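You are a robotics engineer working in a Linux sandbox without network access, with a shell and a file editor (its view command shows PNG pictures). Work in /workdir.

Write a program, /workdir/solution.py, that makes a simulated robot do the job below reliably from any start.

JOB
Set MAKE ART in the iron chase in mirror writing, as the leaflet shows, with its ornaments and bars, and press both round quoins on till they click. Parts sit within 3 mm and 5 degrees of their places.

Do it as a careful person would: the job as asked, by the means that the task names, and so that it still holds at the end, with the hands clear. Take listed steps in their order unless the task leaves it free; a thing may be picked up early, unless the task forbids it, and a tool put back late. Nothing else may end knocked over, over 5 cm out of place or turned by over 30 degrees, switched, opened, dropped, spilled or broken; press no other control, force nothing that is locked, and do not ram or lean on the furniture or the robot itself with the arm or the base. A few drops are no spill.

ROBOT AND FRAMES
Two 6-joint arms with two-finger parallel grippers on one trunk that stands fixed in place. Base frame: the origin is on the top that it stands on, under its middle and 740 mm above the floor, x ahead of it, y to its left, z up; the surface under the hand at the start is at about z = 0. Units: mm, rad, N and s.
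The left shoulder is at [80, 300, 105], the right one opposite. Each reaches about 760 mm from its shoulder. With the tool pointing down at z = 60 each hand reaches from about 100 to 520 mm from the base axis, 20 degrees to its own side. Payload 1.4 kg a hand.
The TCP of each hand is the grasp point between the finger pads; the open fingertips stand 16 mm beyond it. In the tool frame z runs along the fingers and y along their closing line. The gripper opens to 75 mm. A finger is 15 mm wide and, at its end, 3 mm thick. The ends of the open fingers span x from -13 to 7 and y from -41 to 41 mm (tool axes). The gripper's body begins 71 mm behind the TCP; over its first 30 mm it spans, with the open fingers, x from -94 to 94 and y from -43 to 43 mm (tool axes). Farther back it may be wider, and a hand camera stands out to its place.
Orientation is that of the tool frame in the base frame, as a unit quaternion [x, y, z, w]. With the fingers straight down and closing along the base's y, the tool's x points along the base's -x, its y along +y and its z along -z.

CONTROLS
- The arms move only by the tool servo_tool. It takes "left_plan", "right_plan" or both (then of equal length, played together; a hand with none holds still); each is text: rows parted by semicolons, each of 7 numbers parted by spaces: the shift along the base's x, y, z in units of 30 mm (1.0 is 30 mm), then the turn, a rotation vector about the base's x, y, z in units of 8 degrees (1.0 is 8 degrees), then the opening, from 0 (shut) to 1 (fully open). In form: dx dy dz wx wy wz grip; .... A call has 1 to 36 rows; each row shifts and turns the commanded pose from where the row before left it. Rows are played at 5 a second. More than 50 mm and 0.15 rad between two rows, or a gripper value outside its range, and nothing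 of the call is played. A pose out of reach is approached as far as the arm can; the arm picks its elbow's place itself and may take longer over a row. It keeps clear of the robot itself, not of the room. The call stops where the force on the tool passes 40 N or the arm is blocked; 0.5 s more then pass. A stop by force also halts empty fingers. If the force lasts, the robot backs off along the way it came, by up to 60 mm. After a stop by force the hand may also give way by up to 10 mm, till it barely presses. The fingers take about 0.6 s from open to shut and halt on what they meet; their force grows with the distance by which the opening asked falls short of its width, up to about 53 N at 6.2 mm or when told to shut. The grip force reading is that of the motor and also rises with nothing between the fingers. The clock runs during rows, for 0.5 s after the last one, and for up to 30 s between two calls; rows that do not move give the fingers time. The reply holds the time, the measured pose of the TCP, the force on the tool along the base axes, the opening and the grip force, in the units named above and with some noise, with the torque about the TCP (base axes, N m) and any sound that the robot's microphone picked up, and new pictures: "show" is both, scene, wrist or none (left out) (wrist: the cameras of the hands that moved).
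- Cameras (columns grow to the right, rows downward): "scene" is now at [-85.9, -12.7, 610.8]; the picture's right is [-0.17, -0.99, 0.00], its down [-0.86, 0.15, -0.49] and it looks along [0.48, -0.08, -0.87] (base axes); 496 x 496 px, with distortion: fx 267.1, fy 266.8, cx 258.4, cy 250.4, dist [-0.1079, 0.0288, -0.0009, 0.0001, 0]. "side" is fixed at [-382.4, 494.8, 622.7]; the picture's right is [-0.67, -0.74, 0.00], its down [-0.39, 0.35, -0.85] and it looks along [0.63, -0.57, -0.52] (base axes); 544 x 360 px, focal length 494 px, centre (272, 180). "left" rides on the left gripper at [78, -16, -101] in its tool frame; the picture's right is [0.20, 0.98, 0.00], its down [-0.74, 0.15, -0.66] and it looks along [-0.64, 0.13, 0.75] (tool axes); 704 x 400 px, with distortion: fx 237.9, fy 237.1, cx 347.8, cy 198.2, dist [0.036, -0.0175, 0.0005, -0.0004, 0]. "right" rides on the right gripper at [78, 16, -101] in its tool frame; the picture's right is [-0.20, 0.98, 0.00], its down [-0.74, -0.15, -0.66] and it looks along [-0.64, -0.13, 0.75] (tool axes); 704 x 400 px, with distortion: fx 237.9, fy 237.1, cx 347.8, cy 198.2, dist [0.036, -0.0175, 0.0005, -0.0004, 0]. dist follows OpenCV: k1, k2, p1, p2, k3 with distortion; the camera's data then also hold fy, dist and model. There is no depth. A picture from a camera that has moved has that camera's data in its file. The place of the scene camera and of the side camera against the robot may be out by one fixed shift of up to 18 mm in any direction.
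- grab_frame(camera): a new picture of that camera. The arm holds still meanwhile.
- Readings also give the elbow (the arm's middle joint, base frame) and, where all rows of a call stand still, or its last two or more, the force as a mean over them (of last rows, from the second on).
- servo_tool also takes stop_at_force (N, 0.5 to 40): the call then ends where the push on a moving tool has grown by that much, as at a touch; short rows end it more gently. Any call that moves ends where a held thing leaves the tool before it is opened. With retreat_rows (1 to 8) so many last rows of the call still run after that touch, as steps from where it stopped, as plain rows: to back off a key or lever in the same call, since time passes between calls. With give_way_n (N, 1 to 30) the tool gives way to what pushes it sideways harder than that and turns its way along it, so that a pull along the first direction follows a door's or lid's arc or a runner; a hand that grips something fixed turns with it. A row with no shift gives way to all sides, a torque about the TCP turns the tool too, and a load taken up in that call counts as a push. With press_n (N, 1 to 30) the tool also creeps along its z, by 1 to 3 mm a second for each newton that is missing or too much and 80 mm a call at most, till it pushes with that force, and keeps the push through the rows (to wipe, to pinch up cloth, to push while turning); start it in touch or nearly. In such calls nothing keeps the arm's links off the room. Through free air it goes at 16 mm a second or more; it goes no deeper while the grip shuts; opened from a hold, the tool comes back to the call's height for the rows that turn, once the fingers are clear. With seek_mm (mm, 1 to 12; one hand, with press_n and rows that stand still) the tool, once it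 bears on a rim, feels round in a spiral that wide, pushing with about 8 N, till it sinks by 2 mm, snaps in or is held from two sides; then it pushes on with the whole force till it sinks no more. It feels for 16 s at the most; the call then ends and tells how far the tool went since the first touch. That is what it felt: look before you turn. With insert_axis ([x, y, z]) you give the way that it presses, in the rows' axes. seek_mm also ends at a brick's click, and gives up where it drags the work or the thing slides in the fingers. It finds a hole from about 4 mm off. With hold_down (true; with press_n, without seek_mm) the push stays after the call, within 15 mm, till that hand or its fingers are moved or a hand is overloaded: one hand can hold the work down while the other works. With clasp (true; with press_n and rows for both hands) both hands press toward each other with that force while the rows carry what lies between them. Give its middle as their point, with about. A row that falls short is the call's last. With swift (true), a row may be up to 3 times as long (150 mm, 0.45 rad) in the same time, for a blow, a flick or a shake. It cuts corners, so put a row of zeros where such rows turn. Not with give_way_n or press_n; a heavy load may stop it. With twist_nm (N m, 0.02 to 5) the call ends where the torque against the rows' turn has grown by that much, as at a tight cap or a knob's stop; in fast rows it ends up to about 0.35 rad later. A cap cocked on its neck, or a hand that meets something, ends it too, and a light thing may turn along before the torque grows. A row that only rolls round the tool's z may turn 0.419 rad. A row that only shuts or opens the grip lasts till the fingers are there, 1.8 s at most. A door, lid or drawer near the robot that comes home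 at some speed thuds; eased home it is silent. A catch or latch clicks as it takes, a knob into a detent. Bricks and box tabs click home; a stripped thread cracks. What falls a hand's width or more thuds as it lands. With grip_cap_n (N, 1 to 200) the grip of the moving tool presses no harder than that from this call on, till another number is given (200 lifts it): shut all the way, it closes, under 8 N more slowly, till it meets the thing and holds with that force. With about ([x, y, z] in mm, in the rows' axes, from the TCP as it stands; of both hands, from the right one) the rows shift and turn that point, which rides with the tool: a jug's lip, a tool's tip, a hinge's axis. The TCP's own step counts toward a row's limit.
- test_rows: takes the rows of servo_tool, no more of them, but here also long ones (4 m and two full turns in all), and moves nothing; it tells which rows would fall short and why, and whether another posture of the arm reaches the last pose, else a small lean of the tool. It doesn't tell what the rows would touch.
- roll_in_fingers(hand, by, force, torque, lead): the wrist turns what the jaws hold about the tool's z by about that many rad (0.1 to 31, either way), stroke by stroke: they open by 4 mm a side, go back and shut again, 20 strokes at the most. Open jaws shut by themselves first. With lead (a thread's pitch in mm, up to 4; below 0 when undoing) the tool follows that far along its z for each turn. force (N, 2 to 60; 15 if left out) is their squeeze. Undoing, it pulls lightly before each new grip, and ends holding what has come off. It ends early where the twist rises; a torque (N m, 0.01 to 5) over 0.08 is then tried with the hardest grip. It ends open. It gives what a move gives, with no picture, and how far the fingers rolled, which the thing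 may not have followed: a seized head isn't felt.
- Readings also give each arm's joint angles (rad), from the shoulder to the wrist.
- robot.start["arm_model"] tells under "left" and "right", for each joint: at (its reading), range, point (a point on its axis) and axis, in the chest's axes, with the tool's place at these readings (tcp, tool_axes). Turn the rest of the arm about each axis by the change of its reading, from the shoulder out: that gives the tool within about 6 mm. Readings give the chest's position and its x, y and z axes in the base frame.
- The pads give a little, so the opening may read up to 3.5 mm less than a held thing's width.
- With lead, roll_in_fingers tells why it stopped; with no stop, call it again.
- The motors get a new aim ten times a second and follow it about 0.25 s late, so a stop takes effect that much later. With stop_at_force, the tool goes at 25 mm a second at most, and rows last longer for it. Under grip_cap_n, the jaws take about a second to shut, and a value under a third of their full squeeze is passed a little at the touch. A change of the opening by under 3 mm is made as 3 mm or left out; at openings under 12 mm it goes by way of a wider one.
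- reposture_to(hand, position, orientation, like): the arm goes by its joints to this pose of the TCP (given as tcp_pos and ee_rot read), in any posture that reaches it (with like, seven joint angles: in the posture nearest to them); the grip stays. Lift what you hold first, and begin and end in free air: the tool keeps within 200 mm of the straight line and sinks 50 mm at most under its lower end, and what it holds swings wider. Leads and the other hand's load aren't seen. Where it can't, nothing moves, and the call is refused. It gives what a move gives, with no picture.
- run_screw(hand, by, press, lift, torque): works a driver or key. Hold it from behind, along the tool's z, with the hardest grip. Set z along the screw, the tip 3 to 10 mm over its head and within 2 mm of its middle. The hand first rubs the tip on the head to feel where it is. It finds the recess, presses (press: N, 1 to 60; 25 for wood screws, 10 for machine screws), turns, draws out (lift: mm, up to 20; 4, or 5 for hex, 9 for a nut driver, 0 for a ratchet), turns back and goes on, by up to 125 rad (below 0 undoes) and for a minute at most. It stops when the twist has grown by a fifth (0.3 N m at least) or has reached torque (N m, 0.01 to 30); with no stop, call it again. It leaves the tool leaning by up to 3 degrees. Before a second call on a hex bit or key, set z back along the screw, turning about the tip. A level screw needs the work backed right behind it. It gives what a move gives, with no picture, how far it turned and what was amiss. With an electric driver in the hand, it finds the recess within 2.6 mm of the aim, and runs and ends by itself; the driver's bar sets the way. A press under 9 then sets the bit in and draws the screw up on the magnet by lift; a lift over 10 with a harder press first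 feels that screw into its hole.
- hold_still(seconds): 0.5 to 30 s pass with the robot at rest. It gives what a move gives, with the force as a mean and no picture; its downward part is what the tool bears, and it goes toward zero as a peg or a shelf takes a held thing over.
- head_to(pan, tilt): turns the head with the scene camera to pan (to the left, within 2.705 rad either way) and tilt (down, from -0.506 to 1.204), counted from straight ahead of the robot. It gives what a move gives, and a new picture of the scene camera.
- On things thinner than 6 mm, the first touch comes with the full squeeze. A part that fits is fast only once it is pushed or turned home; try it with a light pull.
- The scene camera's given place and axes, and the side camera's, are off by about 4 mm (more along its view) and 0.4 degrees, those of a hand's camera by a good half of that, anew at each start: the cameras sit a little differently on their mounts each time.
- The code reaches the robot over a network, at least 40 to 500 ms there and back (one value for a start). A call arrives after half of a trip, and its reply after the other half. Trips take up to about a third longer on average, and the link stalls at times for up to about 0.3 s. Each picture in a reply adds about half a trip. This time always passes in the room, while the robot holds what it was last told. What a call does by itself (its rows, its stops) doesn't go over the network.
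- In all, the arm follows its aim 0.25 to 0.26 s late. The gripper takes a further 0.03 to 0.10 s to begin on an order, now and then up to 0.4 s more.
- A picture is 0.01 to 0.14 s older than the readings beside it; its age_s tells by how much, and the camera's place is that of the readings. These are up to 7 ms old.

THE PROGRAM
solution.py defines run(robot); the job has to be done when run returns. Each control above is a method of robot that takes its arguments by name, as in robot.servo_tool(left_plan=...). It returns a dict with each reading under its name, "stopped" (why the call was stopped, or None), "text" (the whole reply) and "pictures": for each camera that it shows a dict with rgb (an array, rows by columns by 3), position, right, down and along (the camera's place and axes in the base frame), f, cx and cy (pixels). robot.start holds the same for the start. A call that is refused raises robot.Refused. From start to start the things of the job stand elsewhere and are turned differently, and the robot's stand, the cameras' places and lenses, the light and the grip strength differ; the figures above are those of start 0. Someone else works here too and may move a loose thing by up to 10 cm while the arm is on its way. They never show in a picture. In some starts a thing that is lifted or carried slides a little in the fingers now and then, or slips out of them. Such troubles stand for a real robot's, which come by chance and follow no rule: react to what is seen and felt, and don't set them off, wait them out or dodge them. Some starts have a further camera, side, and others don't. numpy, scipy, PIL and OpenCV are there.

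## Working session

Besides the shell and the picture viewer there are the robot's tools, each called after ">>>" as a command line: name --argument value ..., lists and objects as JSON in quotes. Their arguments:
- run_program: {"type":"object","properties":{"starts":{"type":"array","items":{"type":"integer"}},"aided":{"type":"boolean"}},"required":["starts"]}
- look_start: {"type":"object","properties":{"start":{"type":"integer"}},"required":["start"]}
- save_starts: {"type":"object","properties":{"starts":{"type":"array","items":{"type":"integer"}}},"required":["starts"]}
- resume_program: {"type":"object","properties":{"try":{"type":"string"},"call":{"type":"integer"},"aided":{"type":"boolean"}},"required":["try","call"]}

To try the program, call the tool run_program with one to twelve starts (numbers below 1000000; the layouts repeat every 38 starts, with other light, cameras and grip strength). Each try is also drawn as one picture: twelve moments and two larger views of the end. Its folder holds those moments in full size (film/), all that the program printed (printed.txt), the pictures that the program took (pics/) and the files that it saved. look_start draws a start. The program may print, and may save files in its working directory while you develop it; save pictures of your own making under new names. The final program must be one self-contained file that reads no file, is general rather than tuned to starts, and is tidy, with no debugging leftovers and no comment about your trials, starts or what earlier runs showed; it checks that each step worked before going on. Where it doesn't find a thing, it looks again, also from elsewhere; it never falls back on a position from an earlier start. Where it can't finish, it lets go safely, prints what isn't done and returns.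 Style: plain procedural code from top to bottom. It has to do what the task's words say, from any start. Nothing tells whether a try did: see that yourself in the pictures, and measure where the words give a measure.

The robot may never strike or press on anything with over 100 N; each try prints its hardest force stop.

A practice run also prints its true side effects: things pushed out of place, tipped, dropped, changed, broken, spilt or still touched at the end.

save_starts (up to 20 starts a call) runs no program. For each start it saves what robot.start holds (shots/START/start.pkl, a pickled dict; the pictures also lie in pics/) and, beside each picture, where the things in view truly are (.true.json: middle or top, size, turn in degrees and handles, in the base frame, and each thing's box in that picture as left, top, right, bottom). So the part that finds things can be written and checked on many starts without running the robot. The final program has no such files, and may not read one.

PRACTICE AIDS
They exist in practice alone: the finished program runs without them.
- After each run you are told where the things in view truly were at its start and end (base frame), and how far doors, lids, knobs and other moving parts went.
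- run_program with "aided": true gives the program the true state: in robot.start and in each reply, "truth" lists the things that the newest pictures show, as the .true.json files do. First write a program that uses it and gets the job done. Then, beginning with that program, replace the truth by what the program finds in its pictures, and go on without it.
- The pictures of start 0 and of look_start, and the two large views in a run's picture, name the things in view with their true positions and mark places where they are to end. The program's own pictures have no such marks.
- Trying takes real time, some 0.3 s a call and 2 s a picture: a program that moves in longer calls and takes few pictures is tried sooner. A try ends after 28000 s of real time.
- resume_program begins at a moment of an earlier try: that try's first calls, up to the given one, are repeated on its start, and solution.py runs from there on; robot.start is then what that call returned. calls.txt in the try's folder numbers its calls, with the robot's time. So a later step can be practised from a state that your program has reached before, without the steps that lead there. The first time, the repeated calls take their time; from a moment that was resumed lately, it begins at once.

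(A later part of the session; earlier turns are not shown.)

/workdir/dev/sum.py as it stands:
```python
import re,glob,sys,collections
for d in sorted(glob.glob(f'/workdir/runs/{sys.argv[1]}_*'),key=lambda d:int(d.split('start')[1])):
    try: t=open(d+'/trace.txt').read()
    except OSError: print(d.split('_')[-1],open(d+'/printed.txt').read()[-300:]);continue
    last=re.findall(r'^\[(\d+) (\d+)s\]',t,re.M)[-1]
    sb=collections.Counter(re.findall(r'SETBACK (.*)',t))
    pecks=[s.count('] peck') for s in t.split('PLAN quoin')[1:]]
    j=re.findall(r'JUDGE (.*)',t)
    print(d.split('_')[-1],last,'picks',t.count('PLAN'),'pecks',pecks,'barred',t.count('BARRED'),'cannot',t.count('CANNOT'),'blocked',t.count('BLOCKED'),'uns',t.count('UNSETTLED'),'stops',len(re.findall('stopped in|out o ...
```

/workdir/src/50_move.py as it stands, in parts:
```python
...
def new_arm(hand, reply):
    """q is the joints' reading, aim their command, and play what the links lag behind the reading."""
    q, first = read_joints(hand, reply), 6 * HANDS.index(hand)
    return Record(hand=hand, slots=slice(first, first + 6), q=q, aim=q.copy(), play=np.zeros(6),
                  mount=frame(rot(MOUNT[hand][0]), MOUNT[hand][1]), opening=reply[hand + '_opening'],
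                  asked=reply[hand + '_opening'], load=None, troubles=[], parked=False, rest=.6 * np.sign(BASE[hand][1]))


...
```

>>> run_program --starts '[20,19,15,31,13,25,37,34,6,7,10,24]' --aided true

```text
start 20: the program ran to its end; ended at 1 s after 3 calls; force stops 0; side effects: none; picture: runs/030_start20/film.png
truly, at the start (base frame, mm): iron chase middle [220.0, -63.0, 8.0], turned -133.0 degrees; letter m block middle [440.0, 357.0, 12.0], turned -72.0 degrees; letter a block middle [481.0, 116.0, 12.0], turned -179.0 degrees; letter k block middle [231.0, 214.0, 12.0], turned 62.0 degrees; letter e block middle [111.0, 77.0, 12.0], turned 45.0 degrees; diamond ornament block middle [471.0, 243.0, 12.0], turned -173.0 degrees; letter a block middle [620.0, 66.0, 12.0], turned -98.0 degrees; letter r block middle [380.0, 21.0, 12.0], turned 4.0 degrees; letter t block middle [314.0, 276.0, 12.0], turned -14.0 degrees; tree ornament block middle [372.0, 159.0, 12.0], turned 172.0 degrees; long spacing bar middle [214.0, -247.0, 7.0], turned 42.0 degrees; long spacing bar middle [-59.0, -205.0, 7.0], turned -160.0 degrees; side bar middle [313.0, -147.0, 7.0], turned 48.0 degrees; round quoin middle [122.0, -381.0, 10.0], turned 131.0 degrees; round quoin middle [77.0, -144.0, 10.0], turned 8.0 degrees; leaflet middle [432.0, -239.0, 133.0], turned -138.0 degrees
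truly, at the end (base frame, mm): iron chase middle [220.0, -63.0, 8.0], turned -133.0 degrees; letter m block middle [440.0, 357.0, 12.0], turned -72.0 degrees; letter a block middle [481.0, 116.0, 12.0], turned -179.0 degrees; letter k block middle [231.0, 214.0, 12.0], turned 62.0 degrees; letter e block middle [111.0, 77.0, 12.0], turned 45.0 degrees; diamond ornament block middle [471.0, 243.0, 12.0], turned -173.0 degrees; letter a block middle [620.0, 66.0, 12.0], turned -98.0 degrees; letter r block middle [380.0, 21.0, 12.0], turned 4.0 degrees; letter t block middle [314.0, 276.0, 12.0], turned -14.0 degrees; tree ornament block middle [372.0, 159.0, 12.0], turned 172.0 degrees; long spacing bar middle [214.0, -247.0, 7.0], turned 42.0 degrees; long spacing bar middle [-59.0, -205.0, 7.0], turned -160.0 degrees; side bar middle [313.0, -147.0, 7.0], turned 48.0 degrees; round quoin middle [122.0, -381.0, 10.0], turned 131.0 degrees; round quoin middle [77.0, -144.0, 10.0], turned 8.0 degrees; leaflet middle [432.0, -239.0, 133.0], turned -138.0 degrees
Stopped: 1.00133 is not a number from 0 to 1
While clearing the hands: 1.00133 is not a number from 0 to 1
While clearing the hands: 1.00133 is not a number from 0 to 1
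Not done: the M of place 1
Not done: the A of place 2
Not done: the K of place 3
Not done: the E of place 4
Not done: the long bar of place 5
Not done: the diamond of place 6
Not done: the A of place 7
Not done: the R of place 8
Not done: the T of place 9
Not done: the tree of place 10
Not done: the long bar of place 11
Not done: the side bar of place 12
Not done: the quoin of place 13
Not done: the quoin of place 14

start 19: the program ran to its end; ended at 1552 s after 858 calls; force stops 0; side effects: none; picture: runs/030_start19/film.png
truly, at the start (base frame, mm): iron chase middle [352.0, -188.0, 8.0], turned -54.0 degrees; letter m block middle [193.0, -27.0, 12.0], turned 3.0 degrees; letter a block middle [76.0, -108.0, 12.0], turned 81.0 degrees; letter k block middle [275.0, 77.0, 12.0], turned -82.0 degrees; letter e block middle [492.0, -15.0, 12.0], turned 27.0 degrees; diamond ornament block middle [117.0, -58.0, 12.0], turned -140.0 degrees; letter a block middle [146.0, 156.0, 12.0], turned 99.0 degrees; letter r block middle [309.0, -2.0, 12.0], turned -50.0 degrees; letter t block middle [411.0, 15.0, 12.0], turned 32.0 degrees; tree ornament block middle [445.0, 179.0, 12.0], turned 149.0 degrees; long spacing bar middle [450.0, -446.0, 7.0], turned -6.0 degrees; long spacing bar middle [615.0, -409.0, 7.0], turned 152.0 degrees; side bar middle [532.0, -170.0, 7.0], turned 142.0 degrees; round quoin middle [640.0, -262.0, 10.0], turned 63.0 degrees; round quoin middle [563.0, -304.0, 10.0], turned -70.0 degrees; ink tin middle [409.0, 367.0, 28.0], turned 45.0 degrees
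truly, at the end (base frame, mm): iron chase middle [352.0, -188.0, 8.0], turned -54.0 degrees; letter m block middle [432.0, -215.0, 17.0], turned -54.0 degrees; letter a block middle [410.0, -185.0, 17.0], turned -54.0 degrees; letter k block middle [391.0, -158.0, 17.0], turned -54.0 degrees; letter e block middle [373.0, -133.0, 17.0], turned -54.0 degrees; diamond ornament block middle [393.0, -256.0, 17.0], turned 126.0 degrees; letter a block middle [377.0, -234.0, 17.0], turned -54.0 degrees; letter r block middle [358.0, -208.0, 17.0], turned -54.0 degrees; letter t block middle [340.0, -182.0, 17.0], turned -54.0 degrees; tree ornament block middle [324.0, -161.0, 17.0], turned -54.0 degrees; long spacing bar middle [381.0, -192.0, 12.0], turned -54.0 degrees; long spacing bar middle [336.0, -225.0, 12.0], turned 126.0 degrees; side bar middle [332.0, -135.0, 12.0], turned -145.0 degrees; round quoin middle [318.0, -238.0, 15.0], turned 108.0 degrees; round quoin middle [320.0, -118.0, 15.0], turned -90.0 degrees; ink tin middle [268.0, 508.0, 28.0], turned 45.0 degrees
The form is set and both quoins have clicked.

start 15: the program ran to its end; ended at 1366 s after 747 calls; force stops 0; side effects: none; picture: runs/030_start15/film.png
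truly, at the start (base frame, mm): iron chase middle [423.0, -299.0, 8.0], turned -86.0 degrees; letter m block middle [272.0, -284.0, 12.0], turned -144.0 degrees; letter a block middle [288.0, 10.0, 12.0], turned 151.0 degrees; letter k block middle [114.0, -115.0, 12.0], turned -171.0 degrees; letter e block middle [431.0, -121.0, 12.0], turned -7.0 degrees; diamond ornament block middle [41.0, -157.0, 12.0], turned -38.0 degrees; letter a block middle [202.0, 20.0, 12.0], turned -76.0 degrees; letter r block middle [245.0, -155.0, 12.0], turned -165.0 degrees; letter t block middle [473.0, -53.0, 12.0], turned 147.0 degrees; tree ornament block middle [557.0, -91.0, 12.0], turned -126.0 degrees; long spacing bar middle [224.0, -576.0, 7.0], turned -107.0 degrees; long spacing bar middle [438.0, -578.0, 7.0], turned 107.0 degrees; side bar middle [315.0, -463.0, 7.0], turned -175.0 degrees; round quoin middle [358.0, -572.0, 10.0], turned 141.0 degrees; round quoin middle [183.0, -446.0, 10.0], turned 134.0 degrees; ink tin middle [699.0, 220.0, 28.0], turned 0.0 degrees
truly, at the end (base frame, mm): iron chase middle [423.0, -299.0, 8.0], turned -86.0 degrees; letter m block middle [477.0, -364.0, 17.0], turned -86.0 degrees; letter a block middle [420.0, -352.0, 17.0], turned -86.0 degrees; letter k block middle [471.0, -293.0, 17.0], turned -86.0 degrees; letter e block middle [469.0, -263.0, 17.0], turned -86.0 degrees; diamond ornament block middle [422.0, -378.0, 17.0], turned 94.0 degrees; letter a block middle [474.0, -327.0, 17.0], turned -86.0 degrees; letter r block middle [417.0, -319.0, 17.0], turned -86.0 degrees; letter t block middle [415.0, -288.0, 17.0], turned -86.0 degrees; tree ornament block middle [413.0, -263.0, 17.0], turned -86.0 degrees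; long spacing bar middle [445.0, -318.0, 12.0], turned 94.0 degrees; long spacing bar middle [389.0, -322.0, 12.0], turned 94.0 degrees; side bar middle [433.0, -243.0, 12.0], turned -177.0 degrees; round quoin middle [368.0, -324.0, 15.0], turned -79.0 degrees; round quoin middle [431.0, -223.0, 15.0], turned 138.0 degrees; leaflet middle [654.0, -345.0, 133.0], turned -88.0 degrees
Trying again: lost sight of the A
The form is set and both quoins have clicked.

start 31: the program ran to its end; ended at 1 s after 3 calls; force stops 0; side effects: none; picture: runs/030_start31/film.png
truly, at the start (base frame, mm): iron chase middle [377.0, -141.0, 8.0], turned 88.0 degrees; letter m block middle [182.0, 8.0, 12.0], turned -131.0 degrees; letter a block middle [212.0, 118.0, 12.0], turned -128.0 degrees; letter k block middle [487.0, 89.0, 12.0], turned -117.0 degrees; letter e block middle [249.0, 48.0, 12.0], turned -9.0 degrees; diamond ornament block middle [421.0, 74.0, 12.0], turned -176.0 degrees; letter a block middle [366.0, 211.0, 12.0], turned 113.0 degrees; letter r block middle [450.0, 178.0, 12.0], turned -43.0 degrees; letter t block middle [198.0, -167.0, 12.0], turned -171.0 degrees; tree ornament block middle [400.0, 273.0, 12.0], turned 86.0 degrees; long spacing bar middle [317.0, -348.0, 7.0], turned -166.0 degrees; long spacing bar middle [274.0, -466.0, 7.0], turned -12.0 degrees; side bar middle [466.0, -358.0, 7.0], turned -171.0 degrees; round quoin middle [258.0, -151.0, 10.0], turned -173.0 degrees; round quoin middle [508.0, -293.0, 10.0], turned 164.0 degrees; ink tin middle [684.0, 320.0, 28.0], turned 0.0 degrees
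truly, at the end (base frame, mm): iron chase middle [377.0, -141.0, 8.0], turned 88.0 degrees; letter m block middle [182.0, 8.0, 12.0], turned -131.0 degrees; letter a block middle [212.0, 118.0, 12.0], turned -128.0 degrees; letter k block middle [487.0, 89.0, 12.0], turned -117.0 degrees; letter e block middle [249.0, 48.0, 12.0], turned -9.0 degrees; diamond ornament block middle [421.0, 74.0, 12.0], turned -176.0 degrees; letter a block middle [366.0, 211.0, 12.0], turned 113.0 degrees; letter r block middle [450.0, 178.0, 12.0], turned -43.0 degrees; letter t block middle [198.0, -167.0, 12.0], turned -171.0 degrees; tree ornament block middle [400.0, 273.0, 12.0], turned 86.0 degrees; long spacing bar middle [317.0, -348.0, 7.0], turned -166.0 degrees; long spacing bar middle [274.0, -466.0, 7.0], turned -12.0 degrees; side bar middle [466.0, -358.0, 7.0], turned -171.0 degrees; round quoin middle [258.0, -151.0, 10.0], turned -173.0 degrees; round quoin middle [508.0, -293.0, 10.0], turned 164.0 degrees; ink tin middle [684.0, 320.0, 28.0], turned 0.0 degrees
Stopped: 1.00133 is not a number from 0 to 1
While clearing the hands: 1.00133 is not a number from 0 to 1
While clearing the hands: 1.00133 is not a number from 0 to 1
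Not done: the M of place 1
Not done: the A of place 2
Not done: the K of place 3
Not done: the E of place 4
Not done: the long bar of place 5
Not done: the diamond of place 6
Not done: the A of place 7
Not done: the R of place 8
Not done: the T of place 9
Not done: the tree of place 10
Not done: the long bar of place 11
Not done: the side bar of place 12
Not done: the quoin of place 13
Not done: the quoin of place 14

start 13: the program ran to its end; ended at 1620 s after 1102 calls; force stops 0; side effects: none; picture: runs/030_start13/film.png
truly, at the start (base frame, mm): iron chase middle [184.0, -72.0, 8.0], turned -164.0 degrees; letter m block middle [368.0, 339.0, 12.0], turned -153.0 degrees; letter a block middle [219.0, 295.0, 12.0], turned 109.0 degrees; letter k block middle [509.0, 307.0, 12.0], turned -115.0 degrees; letter e block middle [277.0, 228.0, 12.0], turned 66.0 degrees; diamond ornament block middle [308.0, 126.0, 12.0], turned -141.0 degrees; letter a block middle [220.0, 381.0, 12.0], turned -94.0 degrees; letter r block middle [448.0, 101.0, 12.0], turned -15.0 degrees; letter t block middle [177.0, 123.0, 12.0], turned -12.0 degrees; tree ornament block middle [286.0, 320.0, 12.0], turned 25.0 degrees; long spacing bar middle [403.0, -178.0, 7.0], turned -10.0 degrees; long spacing bar middle [460.0, 10.0, 7.0], turned 155.0 degrees; side bar middle [412.0, -342.0, 7.0], turned 167.0 degrees; round quoin middle [285.0, -261.0, 10.0], turned 111.0 degrees; round quoin middle [461.0, -63.0, 10.0], turned 32.0 degrees; ink tin middle [699.0, 320.0, 28.0], turned 0.0 degrees
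truly, at the end (base frame, mm): iron chase middle [184.0, -72.0, 8.0], turned -164.0 degrees; letter m block middle [132.0, -138.0, 17.0], turned -164.0 degrees; letter a block middle [167.0, -128.0, 17.0], turned -164.0 degrees; letter k block middle [200.0, -118.0, 17.0], turned -164.0 degrees; letter e block middle [229.0, -110.0, 17.0], turned -164.0 degrees; diamond ornament block middle [106.0, -87.0, 17.0], turned -164.0 degrees; letter a block middle [132.0, -79.0, 17.0], turned -164.0 degrees; letter r block middle [164.0, -70.0, 17.0], turned -164.0 degrees; letter t block middle [194.0, -62.0, 17.0], turned -164.0 degrees; tree ornament block middle [218.0, -55.0, 17.0], turned -164.0 degrees; long spacing bar middle [170.0, -98.0, 12.0], turned 16.0 degrees; long spacing bar middle [155.0, -44.0, 12.0], turned -164.0 degrees; side bar middle [241.0, -71.0, 12.0], turned -74.0 degrees; round quoin middle [261.0, -64.0, 15.0], turned 54.0 degrees; round quoin middle [149.0, -23.0, 15.0], turned 1.0 degrees
Trying again: lost sight of the M
Trying again: the fingers met something beside the A
Trying again: lost sight of the K
Trying again: lost sight of the K
The form is set and both quoins have clicked.

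start 25: the program ran to its end; ended at 1 s after 3 calls; force stops 0; side effects: none; picture: runs/030_start25/film.png
truly, at the start (base frame, mm): iron chase middle [299.0, 10.0, 8.0], turned -90.0 degrees; letter m block middle [169.0, 238.0, 12.0], turned -165.0 degrees; letter a block middle [280.0, 416.0, 12.0], turned -43.0 degrees; letter k block middle [281.0, 252.0, 12.0], turned 156.0 degrees; letter e block middle [162.0, 86.0, 12.0], turned 92.0 degrees; diamond ornament block middle [260.0, 346.0, 12.0], turned 12.0 degrees; letter a block middle [378.0, 176.0, 12.0], turned -42.0 degrees; letter r block middle [408.0, 298.0, 12.0], turned 100.0 degrees; letter t block middle [189.0, 423.0, 12.0], turned -142.0 degrees; tree ornament block middle [451.0, 20.0, 12.0], turned -99.0 degrees; long spacing bar middle [162.0, -175.0, 7.0], turned 130.0 degrees; long spacing bar middle [269.0, -219.0, 7.0], turned -89.0 degrees; side bar middle [328.0, -272.0, 7.0], turned -57.0 degrees; round quoin middle [404.0, -194.0, 10.0], turned 105.0 degrees; round quoin middle [479.0, -273.0, 10.0], turned -129.0 degrees; ink tin middle [649.0, 370.0, 28.0], turned 0.0 degrees
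truly, at the end (base frame, mm): iron chase middle [299.0, 10.0, 8.0], turned -90.0 degrees; letter m block middle [169.0, 238.0, 12.0], turned -165.0 degrees; letter a block middle [280.0, 416.0, 12.0], turned -43.0 degrees; letter k block middle [281.0, 252.0, 12.0], turned 156.0 degrees; letter e block middle [162.0, 86.0, 12.0], turned 92.0 degrees; diamond ornament block middle [260.0, 346.0, 12.0], turned 12.0 degrees; letter a block middle [378.0, 176.0, 12.0], turned -42.0 degrees; letter r block middle [408.0, 298.0, 12.0], turned 100.0 degrees; letter t block middle [189.0, 423.0, 12.0], turned -142.0 degrees; tree ornament block middle [451.0, 20.0, 12.0], turned -99.0 degrees; long spacing bar middle [162.0, -175.0, 7.0], turned 130.0 degrees; long spacing bar middle [269.0, -219.0, 7.0], turned -89.0 degrees; side bar middle [328.0, -272.0, 7.0], turned -57.0 degrees; round quoin middle [404.0, -194.0, 10.0], turned 105.0 degrees; round quoin middle [479.0, -273.0, 10.0], turned -129.0 degrees; ink tin middle [649.0, 370.0, 28.0], turned 0.0 degrees
Stopped: 1.00133 is not a number from 0 to 1
While clearing the hands: 1.00133 is not a number from 0 to 1
While clearing the hands: 1.00133 is not a number from 0 to 1
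Not done: the M of place 1
Not done: the A of place 2
Not done: the K of place 3
Not done: the E of place 4
Not done: the long bar of place 5
Not done: the diamond of place 6
Not done: the A of place 7
Not done: the R of place 8
Not done: the T of place 9
Not done: the tree of place 10
Not done: the long bar of place 11
Not done: the side bar of place 12
Not done: the quoin of place 13
Not done: the quoin of place 14

start 37: the program ran to its end; ended at 1295 s after 737 calls; force stops 0; side effects: none; picture: runs/030_start37/film.png
truly, at the start (base frame, mm): iron chase middle [349.0, 60.0, 8.0], turned -90.0 degrees; letter m block middle [195.0, 318.0, 12.0], turned 15.0 degrees; letter a block middle [450.0, 237.0, 12.0], turned -69.0 degrees; letter k block middle [322.0, 244.0, 12.0], turned 85.0 degrees; letter e block middle [184.0, 469.0, 12.0], turned 115.0 degrees; diamond ornament block middle [228.0, 202.0, 12.0], turned 90.0 degrees; letter a block middle [390.0, 331.0, 12.0], turned -5.0 degrees; letter r block middle [187.0, -34.0, 12.0], turned -171.0 degrees; letter t block middle [316.0, 378.0, 12.0], turned 142.0 degrees; tree ornament block middle [177.0, 54.0, 12.0], turned -35.0 degrees; long spacing bar middle [173.0, -141.0, 7.0], turned -66.0 degrees; long spacing bar middle [540.0, -221.0, 7.0], turned -82.0 degrees; side bar middle [330.0, -314.0, 7.0], turned 179.0 degrees; round quoin middle [428.0, -75.0, 10.0], turned -63.0 degrees; round quoin middle [345.0, -169.0, 10.0], turned 106.0 degrees; leaflet middle [645.0, 90.0, 133.0], turned -95.0 degrees
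truly, at the end (base frame, mm): iron chase middle [349.0, 60.0, 8.0], turned -90.0 degrees; letter m block middle [398.0, -9.0, 17.0], turned -90.0 degrees; letter a block middle [398.0, 28.0, 17.0], turned -90.0 degrees; letter k block middle [398.0, 62.0, 17.0], turned -90.0 degrees; letter e block middle [398.0, 92.0, 17.0], turned -90.0 degrees; diamond ornament block middle [342.0, -19.0, 17.0], turned 90.0 degrees; letter a block middle [342.0, 8.0, 17.0], turned -90.0 degrees; letter r block middle [342.0, 41.0, 17.0], turned -90.0 degrees; letter t block middle [342.0, 72.0, 17.0], turned -90.0 degrees; tree ornament block middle [342.0, 97.0, 17.0], turned -90.0 degrees; long spacing bar middle [370.0, 39.0, 12.0], turned -90.0 degrees; long spacing bar middle [314.0, 39.0, 12.0], turned 90.0 degrees; side bar middle [364.0, 114.0, 12.0], turned 180.0 degrees; round quoin middle [363.0, 135.0, 15.0], turned -113.0 degrees; round quoin middle [292.0, 40.0, 15.0], turned 33.0 degrees
The form is set and both quoins have clicked.

start 34: the program ran to its end; ended at 1700 s after 787 calls; force stops 0; side effects: none; picture: runs/030_start34/film.png
truly, at the start (base frame, mm): iron chase middle [357.0, 154.0, 8.0], turned -88.0 degrees; letter m block middle [254.0, 342.0, 12.0], turned -9.0 degrees; letter a block middle [498.0, 63.0, 12.0], turned 58.0 degrees; letter k block middle [174.0, 592.0, 12.0], turned -135.0 degrees; letter e block middle [288.0, 488.0, 12.0], turned -38.0 degrees; diamond ornament block middle [441.0, 404.0, 12.0], turned 107.0 degrees; letter a block middle [158.0, 215.0, 12.0], turned 129.0 degrees; letter r block middle [521.0, 444.0, 12.0], turned 101.0 degrees; letter t block middle [508.0, 521.0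, 12.0], turned -87.0 degrees; tree ornament block middle [403.0, 341.0, 12.0], turned 143.0 degrees; long spacing bar middle [470.0, -153.0, 7.0], turned -85.0 degrees; long spacing bar middle [118.0, 137.0, 7.0], turned 21.0 degrees; side bar middle [405.0, -135.0, 7.0], turned 77.0 degrees; round quoin middle [190.0, 42.0, 10.0], turned 59.0 degrees; round quoin middle [300.0, -11.0, 10.0], turned -5.0 degrees; leaflet middle [657.0, 109.0, 133.0], turned -89.0 degrees
truly, at the end (base frame, mm): iron chase middle [357.0, 153.0, 8.0], turned -88.0 degrees; letter m block middle [408.0, 86.0, 17.0], turned -88.0 degrees; letter a block middle [407.0, 123.0, 17.0], turned -88.0 degrees; letter k block middle [406.0, 157.0, 17.0], turned -88.0 degrees; letter e block middle [405.0, 188.0, 17.0], turned -88.0 degrees; diamond ornament block middle [353.0, 74.0, 17.0], turned -88.0 degrees; letter a block middle [352.0, 101.0, 17.0], turned -88.0 degrees; letter r block middle [350.0, 134.0, 17.0], turned -88.0 degrees; letter t block middle [349.0, 165.0, 17.0], turned -88.0 degrees; tree ornament block middle [348.0, 190.0, 17.0], turned -88.0 degrees; long spacing bar middle [322.0, 132.0, 12.0], turned -88.0 degrees; long spacing bar middle [379.0, 134.0, 12.0], turned -88.0 degrees; side bar middle [370.0, 209.0, 12.0], turned -179.0 degrees; round quoin middle [369.0, 229.0, 15.0], turned 14.0 degrees; round quoin middle [301.0, 131.0, 15.0], turned -44.0 degrees
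The form is set and both quoins have clicked.

start 6: the program ran to its end; ended at 1666 s after 863 calls; force stops 0; side effects: none; picture: runs/030_start6/film.png
truly, at the start (base frame, mm): iron chase middle [357.0, -173.0, 8.0], turned -92.0 degrees; letter m block middle [350.0, 16.0, 12.0], turned 87.0 degrees; letter a block middle [331.0, 145.0, 12.0], turned 55.0 degrees; letter k block middle [254.0, 83.0, 12.0], turned -145.0 degrees; letter e block middle [453.0, 209.0, 12.0], turned -47.0 degrees; diamond ornament block middle [375.0, 309.0, 12.0], turned 98.0 degrees; letter a block middle [177.0, 135.0, 12.0], turned 162.0 degrees; letter r block middle [530.0, 79.0, 12.0], turned 8.0 degrees; letter t block middle [182.0, 229.0, 12.0], turned 80.0 degrees; tree ornament block middle [468.0, 23.0, 12.0], turned 156.0 degrees; long spacing bar middle [501.0, -159.0, 7.0], turned 86.0 degrees; long spacing bar middle [381.0, -434.0, 7.0], turned 70.0 degrees; side bar middle [178.0, -193.0, 7.0], turned 44.0 degrees; round quoin middle [193.0, -456.0, 10.0], turned -78.0 degrees; round quoin middle [285.0, -437.0, 10.0], turned 109.0 degrees; leaflet middle [642.0, -189.0, 133.0], turned -94.0 degrees
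truly, at the end (base frame, mm): iron chase middle [357.0, -173.0, 8.0], turned -92.0 degrees; letter m block middle [403.0, -244.0, 17.0], turned -92.0 degrees; letter a block middle [347.0, -225.0, 17.0], turned -92.0 degrees; letter k block middle [406.0, -174.0, 17.0], turned -92.0 degrees; letter e block middle [407.0, -143.0, 17.0], turned -92.0 degrees; diamond ornament block middle [346.0, -252.0, 17.0], turned -92.0 degrees; letter a block middle [404.0, -207.0, 17.0], turned -92.0 degrees; letter r block middle [349.0, -192.0, 17.0], turned -92.0 degrees; letter t block middle [350.0, -160.0, 17.0], turned -92.0 degrees; tree ornament block middle [351.0, -135.0, 17.0], turned -92.0 degrees; long spacing bar middle [320.0, -192.0, 12.0], turned 88.0 degrees; long spacing bar middle [377.0, -195.0, 12.0], turned 88.0 degrees; side bar middle [374.0, -119.0, 12.0], turned 177.0 degrees; round quoin middle [374.0, -98.0, 15.0], turned -35.0 degrees; round quoin middle [299.0, -191.0, 15.0], turned 40.0 degrees
The form is set and both quoins have clicked.

start 7: the program ran to its end; ended at 2 s after 3 calls; force stops 0; side effects: none; picture: runs/030_start7/film.png
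truly, at the start (base frame, mm): iron chase middle [361.0, -129.0, 8.0], turned -97.0 degrees; letter m block middle [299.0, 51.0, 12.0], turned 162.0 degrees; letter a block middle [331.0, 192.0, 12.0], turned -72.0 degrees; letter k block middle [457.0, 81.0, 12.0], turned -64.0 degrees; letter e block middle [233.0, 231.0, 12.0], turned 68.0 degrees; diamond ornament block middle [545.0, 83.0, 12.0], turned -21.0 degrees; letter a block middle [422.0, 235.0, 12.0], turned -174.0 degrees; letter r block middle [331.0, -310.0, 12.0], turned -93.0 degrees; letter t block middle [593.0, 220.0, 12.0], turned 38.0 degrees; tree ornament block middle [217.0, 66.0, 12.0], turned -102.0 degrees; long spacing bar middle [471.0, -333.0, 7.0], turned -80.0 degrees; long spacing bar middle [380.0, -476.0, 7.0], turned -49.0 degrees; side bar middle [253.0, -333.0, 7.0], turned 108.0 degrees; round quoin middle [201.0, -192.0, 10.0], turned -72.0 degrees; round quoin middle [418.0, -310.0, 10.0], turned -142.0 degrees; leaflet middle [634.0, -194.0, 133.0], turned -88.0 degrees
truly, at the end (base frame, mm): iron chase middle [361.0, -129.0, 8.0], turned -97.0 degrees; letter m block middle [299.0, 51.0, 12.0], turned 162.0 degrees; letter a block middle [331.0, 192.0, 12.0], turned -72.0 degrees; letter k block middle [457.0, 81.0, 12.0], turned -64.0 degrees; letter e block middle [233.0, 231.0, 12.0], turned 68.0 degrees; diamond ornament block middle [545.0, 83.0, 12.0], turned -21.0 degrees; letter a block middle [422.0, 235.0, 12.0], turned -174.0 degrees; letter r block middle [331.0, -310.0, 12.0], turned -93.0 degrees; letter t block middle [593.0, 220.0, 12.0], turned 38.0 degrees; tree ornament block middle [217.0, 66.0, 12.0], turned -102.0 degrees; long spacing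 bar middle [471.0, -333.0, 7.0], turned -80.0 degrees; long spacing bar middle [380.0, -476.0, 7.0], turned -49.0 degrees; side bar middle [253.0, -333.0, 7.0], turned 108.0 degrees; round quoin middle [201.0, -192.0, 10.0], turned -72.0 degrees; round quoin middle [418.0, -310.0, 10.0], turned -142.0 degrees; leaflet middle [634.0, -194.0, 133.0], turned -88.0 degrees
Stopped: 1.00133 is not a number from 0 to 1
While clearing the hands: 1.00133 is not a number from 0 to 1
While clearing the hands: 1.00133 is not a number from 0 to 1
Not done: the M of place 1
Not done: the A of place 2
Not done: the K of place 3
Not done: the E of place 4
Not done: the long bar of place 5
Not done: the diamond of place 6
Not done: the A of place 7
Not done: the R of place 8
Not done: the T of place 9
Not done: the tree of place 10
Not done: the long bar of place 11
Not done: the side bar of place 12
Not done: the quoin of place 13
Not done: the quoin of place 14

start 10: the program ran to its end; ended at 1501 s after 879 calls; force stops 0; side effects: none; picture: runs/030_start10/film.png
truly, at the start (base frame, mm): iron chase middle [403.0, -132.0, 8.0], turned -81.0 degrees; letter m block middle [274.0, 257.0, 12.0], turned 58.0 degrees; letter a block middle [423.0, 60.0, 12.0], turned 121.0 degrees; letter k block middle [258.0, 179.0, 12.0], turned 154.0 degrees; letter e block middle [304.0, 69.0, 12.0], turned 23.0 degrees; diamond ornament block middle [147.0, -63.0, 12.0], turned 67.0 degrees; letter a block middle [261.0, -47.0, 12.0], turned -126.0 degrees; letter r block middle [230.0, -260.0, 12.0], turned 83.0 degrees; letter t block middle [345.0, 139.0, 12.0], turned 108.0 degrees; tree ornament block middle [480.0, 164.0, 12.0], turned -43.0 degrees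; long spacing bar middle [305.0, -486.0, 7.0], turned -65.0 degrees; long spacing bar middle [427.0, -328.0, 7.0], turned -33.0 degrees; side bar middle [128.0, -159.0, 7.0], turned 88.0 degrees; round quoin middle [205.0, -103.0, 10.0], turned -94.0 degrees; round quoin middle [407.0, -437.0, 10.0], turned -96.0 degrees; leaflet middle [625.0, -177.0, 133.0], turned -91.0 degrees
truly, at the end (base frame, mm): iron chase middle [403.0, -132.0, 8.0], turned -81.0 degrees; letter m block middle [462.0, -192.0, 17.0], turned -81.0 degrees; letter a block middle [404.0, -185.0, 17.0], turned -81.0 degrees; letter k block middle [451.0, -123.0, 17.0], turned -81.0 degrees; letter e block middle [446.0, -92.0, 17.0], turned -81.0 degrees; diamond ornament block middle [409.0, -211.0, 17.0], turned 99.0 degrees; letter a block middle [456.0, -156.0, 17.0], turned -81.0 degrees; letter r block middle [399.0, -152.0, 17.0], turned -81.0 degrees; letter t block middle [394.0, -121.0, 17.0], turned -81.0 degrees; tree ornament block middle [390.0, -96.0, 17.0], turned 99.0 degrees; long spacing bar middle [427.0, -149.0, 12.0], turned -81.0 degrees; long spacing bar middle [372.0, -158.0, 12.0], turned 99.0 degrees; side bar middle [409.0, -76.0, 12.0], turned -172.0 degrees; round quoin middle [350.0, -161.0, 15.0], turned -35.0 degrees; round quoin middle [405.0, -55.0, 15.0], turned -77.0 degrees
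Trying again: lost sight of the A
The form is set and both quoins have clicked.

start 24: the program ran to its end; ended at 1377 s after 870 calls; force stops 0; side effects: none; picture: runs/030_start24/film.png
truly, at the start (base frame, mm): iron chase middle [295.0, -111.0, 8.0], turned -99.0 degrees; letter m block middle [472.0, 214.0, 12.0], turned -161.0 degrees; letter a block middle [466.0, -81.0, 12.0], turned 2.0 degrees; letter k block middle [108.0, 140.0, 12.0], turned -1.0 degrees; letter e block middle [386.0, 55.0, 12.0], turned 110.0 degrees; diamond ornament block middle [206.0, 235.0, 12.0], turned -113.0 degrees; letter a block middle [223.0, 134.0, 12.0], turned -118.0 degrees; letter r block middle [471.0, 133.0, 12.0], turned 105.0 degrees; letter t block middle [95.0, -140.0, 12.0], turned 137.0 degrees; tree ornament block middle [272.0, 45.0, 12.0], turned 94.0 degrees; long spacing bar middle [170.0, -311.0, 7.0], turned -106.0 degrees; long spacing bar middle [457.0, -269.0, 7.0], turned -81.0 degrees; side bar middle [333.0, -418.0, 7.0], turned 29.0 degrees; round quoin middle [455.0, -459.0, 10.0], turned 113.0 degrees; round quoin middle [294.0, -323.0, 10.0], turned 75.0 degrees; ink tin middle [684.0, 320.0, 28.0], turned 0.0 degrees
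truly, at the end (base frame, mm): iron chase middle [295.0, -111.0, 8.0], turned -99.0 degrees; letter m block middle [332.0, -187.0, 17.0], turned -99.0 degrees; letter a block middle [280.0, -161.0, 17.0], turned -99.0 degrees; letter k block middle [344.0, -117.0, 17.0], turned -99.0 degrees; letter e block middle [348.0, -87.0, 17.0], turned -99.0 degrees; diamond ornament block middle [276.0, -188.0, 17.0], turned -99.0 degrees; letter a block middle [338.0, -150.0, 17.0], turned -99.0 degrees; letter r block middle [285.0, -129.0, 17.0], turned -99.0 degrees; letter t block middle [290.0, -98.0, 17.0], turned -99.0 degrees; tree ornament block middle [294.0, -74.0, 17.0], turned -99.0 degrees; long spacing bar middle [257.0, -125.0, 12.0], turned -99.0 degrees; long spacing bar middle [312.0, -135.0, 12.0], turned -99.0 degrees; side bar middle [318.0, -59.0, 12.0], turned -10.0 degrees; round quoin middle [236.0, -122.0, 15.0], turned 20.0 degrees; round quoin middle [321.0, -39.0, 15.0], turned -147.0 degrees
Trying again: lost sight of the K
The form is set and both quoins have clicked.
```

```bash
cd /workdir; sed -i "s/asked=reply\[hand + '_opening'\], load/asked=75., load/" src/50_move.py; python3 dev/sum.py 030; grep -n "fit tree\|PLAN tree\|STATE.*tree" runs/030_start10/trace.txt | cut -c1-200; grep -n "look #" runs/030_start10/trace.txt | head -0
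```

```text
start6 ('863', '1666') picks 20 pecks [1, 1] barred 0 cannot 1 blocked 0 uns 1 stops 0 thud 0 {} worst 1.33 []
start7 ('0', '0') picks 0 pecks [] barred 0 cannot 0 blocked 0 uns 0 stops 0 thud 0 {} 
start10 ('879', '1501') picks 20 pecks [1, 1] barred 0 cannot 1 blocked 0 uns 0 stops 0 thud 0 {'lost sight of the A': 1} worst 1.01 ['tree [-0.09 -0.01] yaw -180 tilt 0 z [5.0, 28.0]']
start13 ('1102', '1620') picks 18 pecks [1, 1] barred 2 cannot 0 blocked 0 uns 0 stops 0 thud 0 {'lost sight of the M': 1, 'the fingers met something beside the A': 1, 'lost sight of the K': 2} worst 0.98 []
start15 ('747', '1366') picks 15 pecks [2, 1] barred 0 cannot 3 blocked 0 uns 0 stops 0 thud 0 {'lost sight of the A': 1} worst 1.27 []
start19 ('858', '1552') picks 17 pecks [1, 1] barred 0 cannot 6 blocked 0 uns 2 stops 0 thud 0 {} worst 1.24 []
start20 ('0', '0') picks 0 pecks [] barred 0 cannot 0 blocked 0 uns 0 stops 0 thud 0 {} 
start24 ('870', '1377') picks 19 pecks [1, 1] barred 0 cannot 2 blocked 0 uns 0 stops 0 thud 0 {'lost sight of the K': 1} worst 1.19 []
start25 ('0', '0') picks 0 pecks [] barred 0 cannot 0 blocked 0 uns 0 stops 0 thud 0 {} 
start31 ('0', '0') picks 0 pecks [] barred 0 cannot 0 blocked 0 uns 0 stops 0 thud 0 {} 
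start34 ('787', '1700') picks 18 pecks [1, 1] barred 0 cannot 0 blocked 0 uns 1 stops 0 thud 0 {} worst 1.02 []
start37 ('737', '1294') picks 15 pecks [1, 1] barred 0 cannot 0 blocked 0 uns 0 stops 0 thud 0 {} worst 0.54 []
144:[70 113s]  fit tree share 0.79 111 d [ 0.57 -1.08 -0.62 -0.19 -0.54  2.81] sd [ 1.45  0.98  1.17  6.32  6.26 23.8 ] at [472.76 164.89  -0.62] -44.84
593:[287 460s]  fit tree share 0.89 126 d [ 0.34  0.2   0.11  0.54  1.55 31.81] sd [0.16 1.36 0.73 5.82 5.71 6.99] at [478.45 169.31   0.11] -43.18
888:[420 690s]  fit tree share 0.96 134 d [ 1.27  1.16 -1.88 -1.45 -1.48 19.77] sd [0.29 0.48 0.59 5.81 5.12 6.4 ] at [477.6  164.33  -1.88] -43.87
935:[444 733s]  fit tree share 0.89 118 d [ -0.     1.19  -0.48   0.3    0.49 -91.74] sd [0.38 0.93 0.7  5.74 5.28 6.18] at [477.01 168.96  -0.48] -42.76
1203:[573 962s]  fit tree share 0.82 101 d [ -0.44  -5.6   -0.15   0.05  -0.11 -94.39] sd [0.4  1.01 0.82 5.85 5.45 6.62] at [477.01 168.85  -0.15] 137.09
1277:[606 1017s] STATE 9 tree
1287:[612 1027s] PLAN tree left 0.22 20 40 3.81 [340.  20.]
1295:[617 1034s]  fit tree share 0.65 91 d [-1.96  4.   -0.49  0.09 -1.42  8.83] sd [0.17 0.59 1.09 6.07 5.89 8.7 ] at [475.73 164.59  -0.63] 137.6
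1308:[623 1044s]  fit tree share 0.45 37 d [-0.17  0.55 -1.08 -4.69 -2.27  0.82] sd [ 0.25  0.65  1.01 15.39  8.86  8.99] at [476.07 163.99  39.14] 137.73
1309:[623 1044s]  fit tree share 0.58 49 d [ 0.03 -0.27 -2.93 13.77 -2.06 -1.55] sd [ 0.26  0.76  0.81 11.91  8.79  9.  ] at [476.48 164.73  37.3 ] 137.6
1315:[626 1054s]  fit tree share 0.53 45 d [-0.01 -0.62 -0.46 -1.3  -0.23 -0.31] sd [ 0.25  0.67  0.72 14.28  8.85  8.8 ] at [338.82  20.7   32.24] -29.86
1316:[626 1054s]  fit tree share 0.61 54 d [  0.11  -1.49  -1.28 -18.93  -0.23  -2.1 ] sd [ 0.25  0.77  0.84 13.09  8.79  8.31] at [338.49  19.89  31.42] -29.96
1323:[630 1062s] STATE 9 tree
1332:[635 1071s] PLAN tree right 0.0 42 62 0.31 None
1340:[640 1081s]  fit tree share 0.82 106 d [-3.42  1.97 -0.64 -0.17  0.3  14.5 ] sd [ 0.38  0.19  0.72  5.89  5.63 11.82] at [335.67  25.55  -0.64] -29.04
1353:[646 1091s]  fit tree share 0.65 62 d [-0.6  -0.    0.05  0.35 -9.22 -0.09] sd [ 0.67  0.32  1.12  8.9  13.36  8.2 ] at [334.63  24.55  37.63] -29.29
1360:[649 1096s]  fit tree share 0.74 70 d [  0.13  -0.08  -0.5   -0.68 -18.31  -2.03] sd [ 0.51  0.31  0.73  8.81 11.06  7.9 ] at [372.31 -91.32  36.06] -81.03
1367:[651 1099s]  fit tree share 0.68 64 d [-0.1  -0.07 -0.31 -0.34 -9.42 -1.47] sd [ 0.53  0.27  0.77  8.95 11.61  7.95] at [372.04 -93.21  27.68] -81.25
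1380:[657 1109s] STATE 9 tree
1385:[659 1111s]  fit tree share 0.82 84 d [ 1.71  1.87 -0.02  0.04 -0.02 -7.06] sd [ 0.21  0.18  0.24  2.99  2.97 11.41] at [375.6  -93.3    5.49] -81.31
1409:[671 1132s]  fit tree share 0.78 80 d [-0.42  0.44  0.02 -0.13 -0.08  4.66] sd [ 0.21  0.18  0.24  2.98  2.98 12.39] at [385.94 -91.66   5.56] -81.08
1433:[683 1155s]  fit tree share 0.7 86 d [ 1.7  -0.52 -0.01  0.1  -0.    2.71] sd [0.14 0.23 0.24 2.99 2.94 7.28] at [385.99 -97.52   5.54] -80.8
1836:[869 1478s]  fit tree share 0.69 49 d [0.7  0.3  0.01 0.01 0.07 5.22] sd [ 0.18  0.33  0.25  2.99  3.   12.16] at [385.16 -96.33   5.17] -80.6
1853:[871 1484s]  fit tree share 0.92 23 d [ 0.    0.53  0.01 -0.03  0.01 -4.21] sd [ 0.58  0.37  0.25  3.    3.   33.58] at [385.42 -96.46   4.65] -80.84
1870:[873 1488s]  fit tree share 0.7 48 d [0.15 0.46 0.01 0.02 0.02 4.47] sd [ 0.25  0.3   0.25  2.99  2.99 16.75] at [386.27 -96.8    5.03] -80.51
1887:[875 1494s]  fit tree share 0.75 52 d [ 0.52 -0.01  0.01  0.18  0.03  6.41] sd [0.13 0.25 0.25 2.98 3.   9.76] at [385.18 -96.55   4.62] -80.45
```

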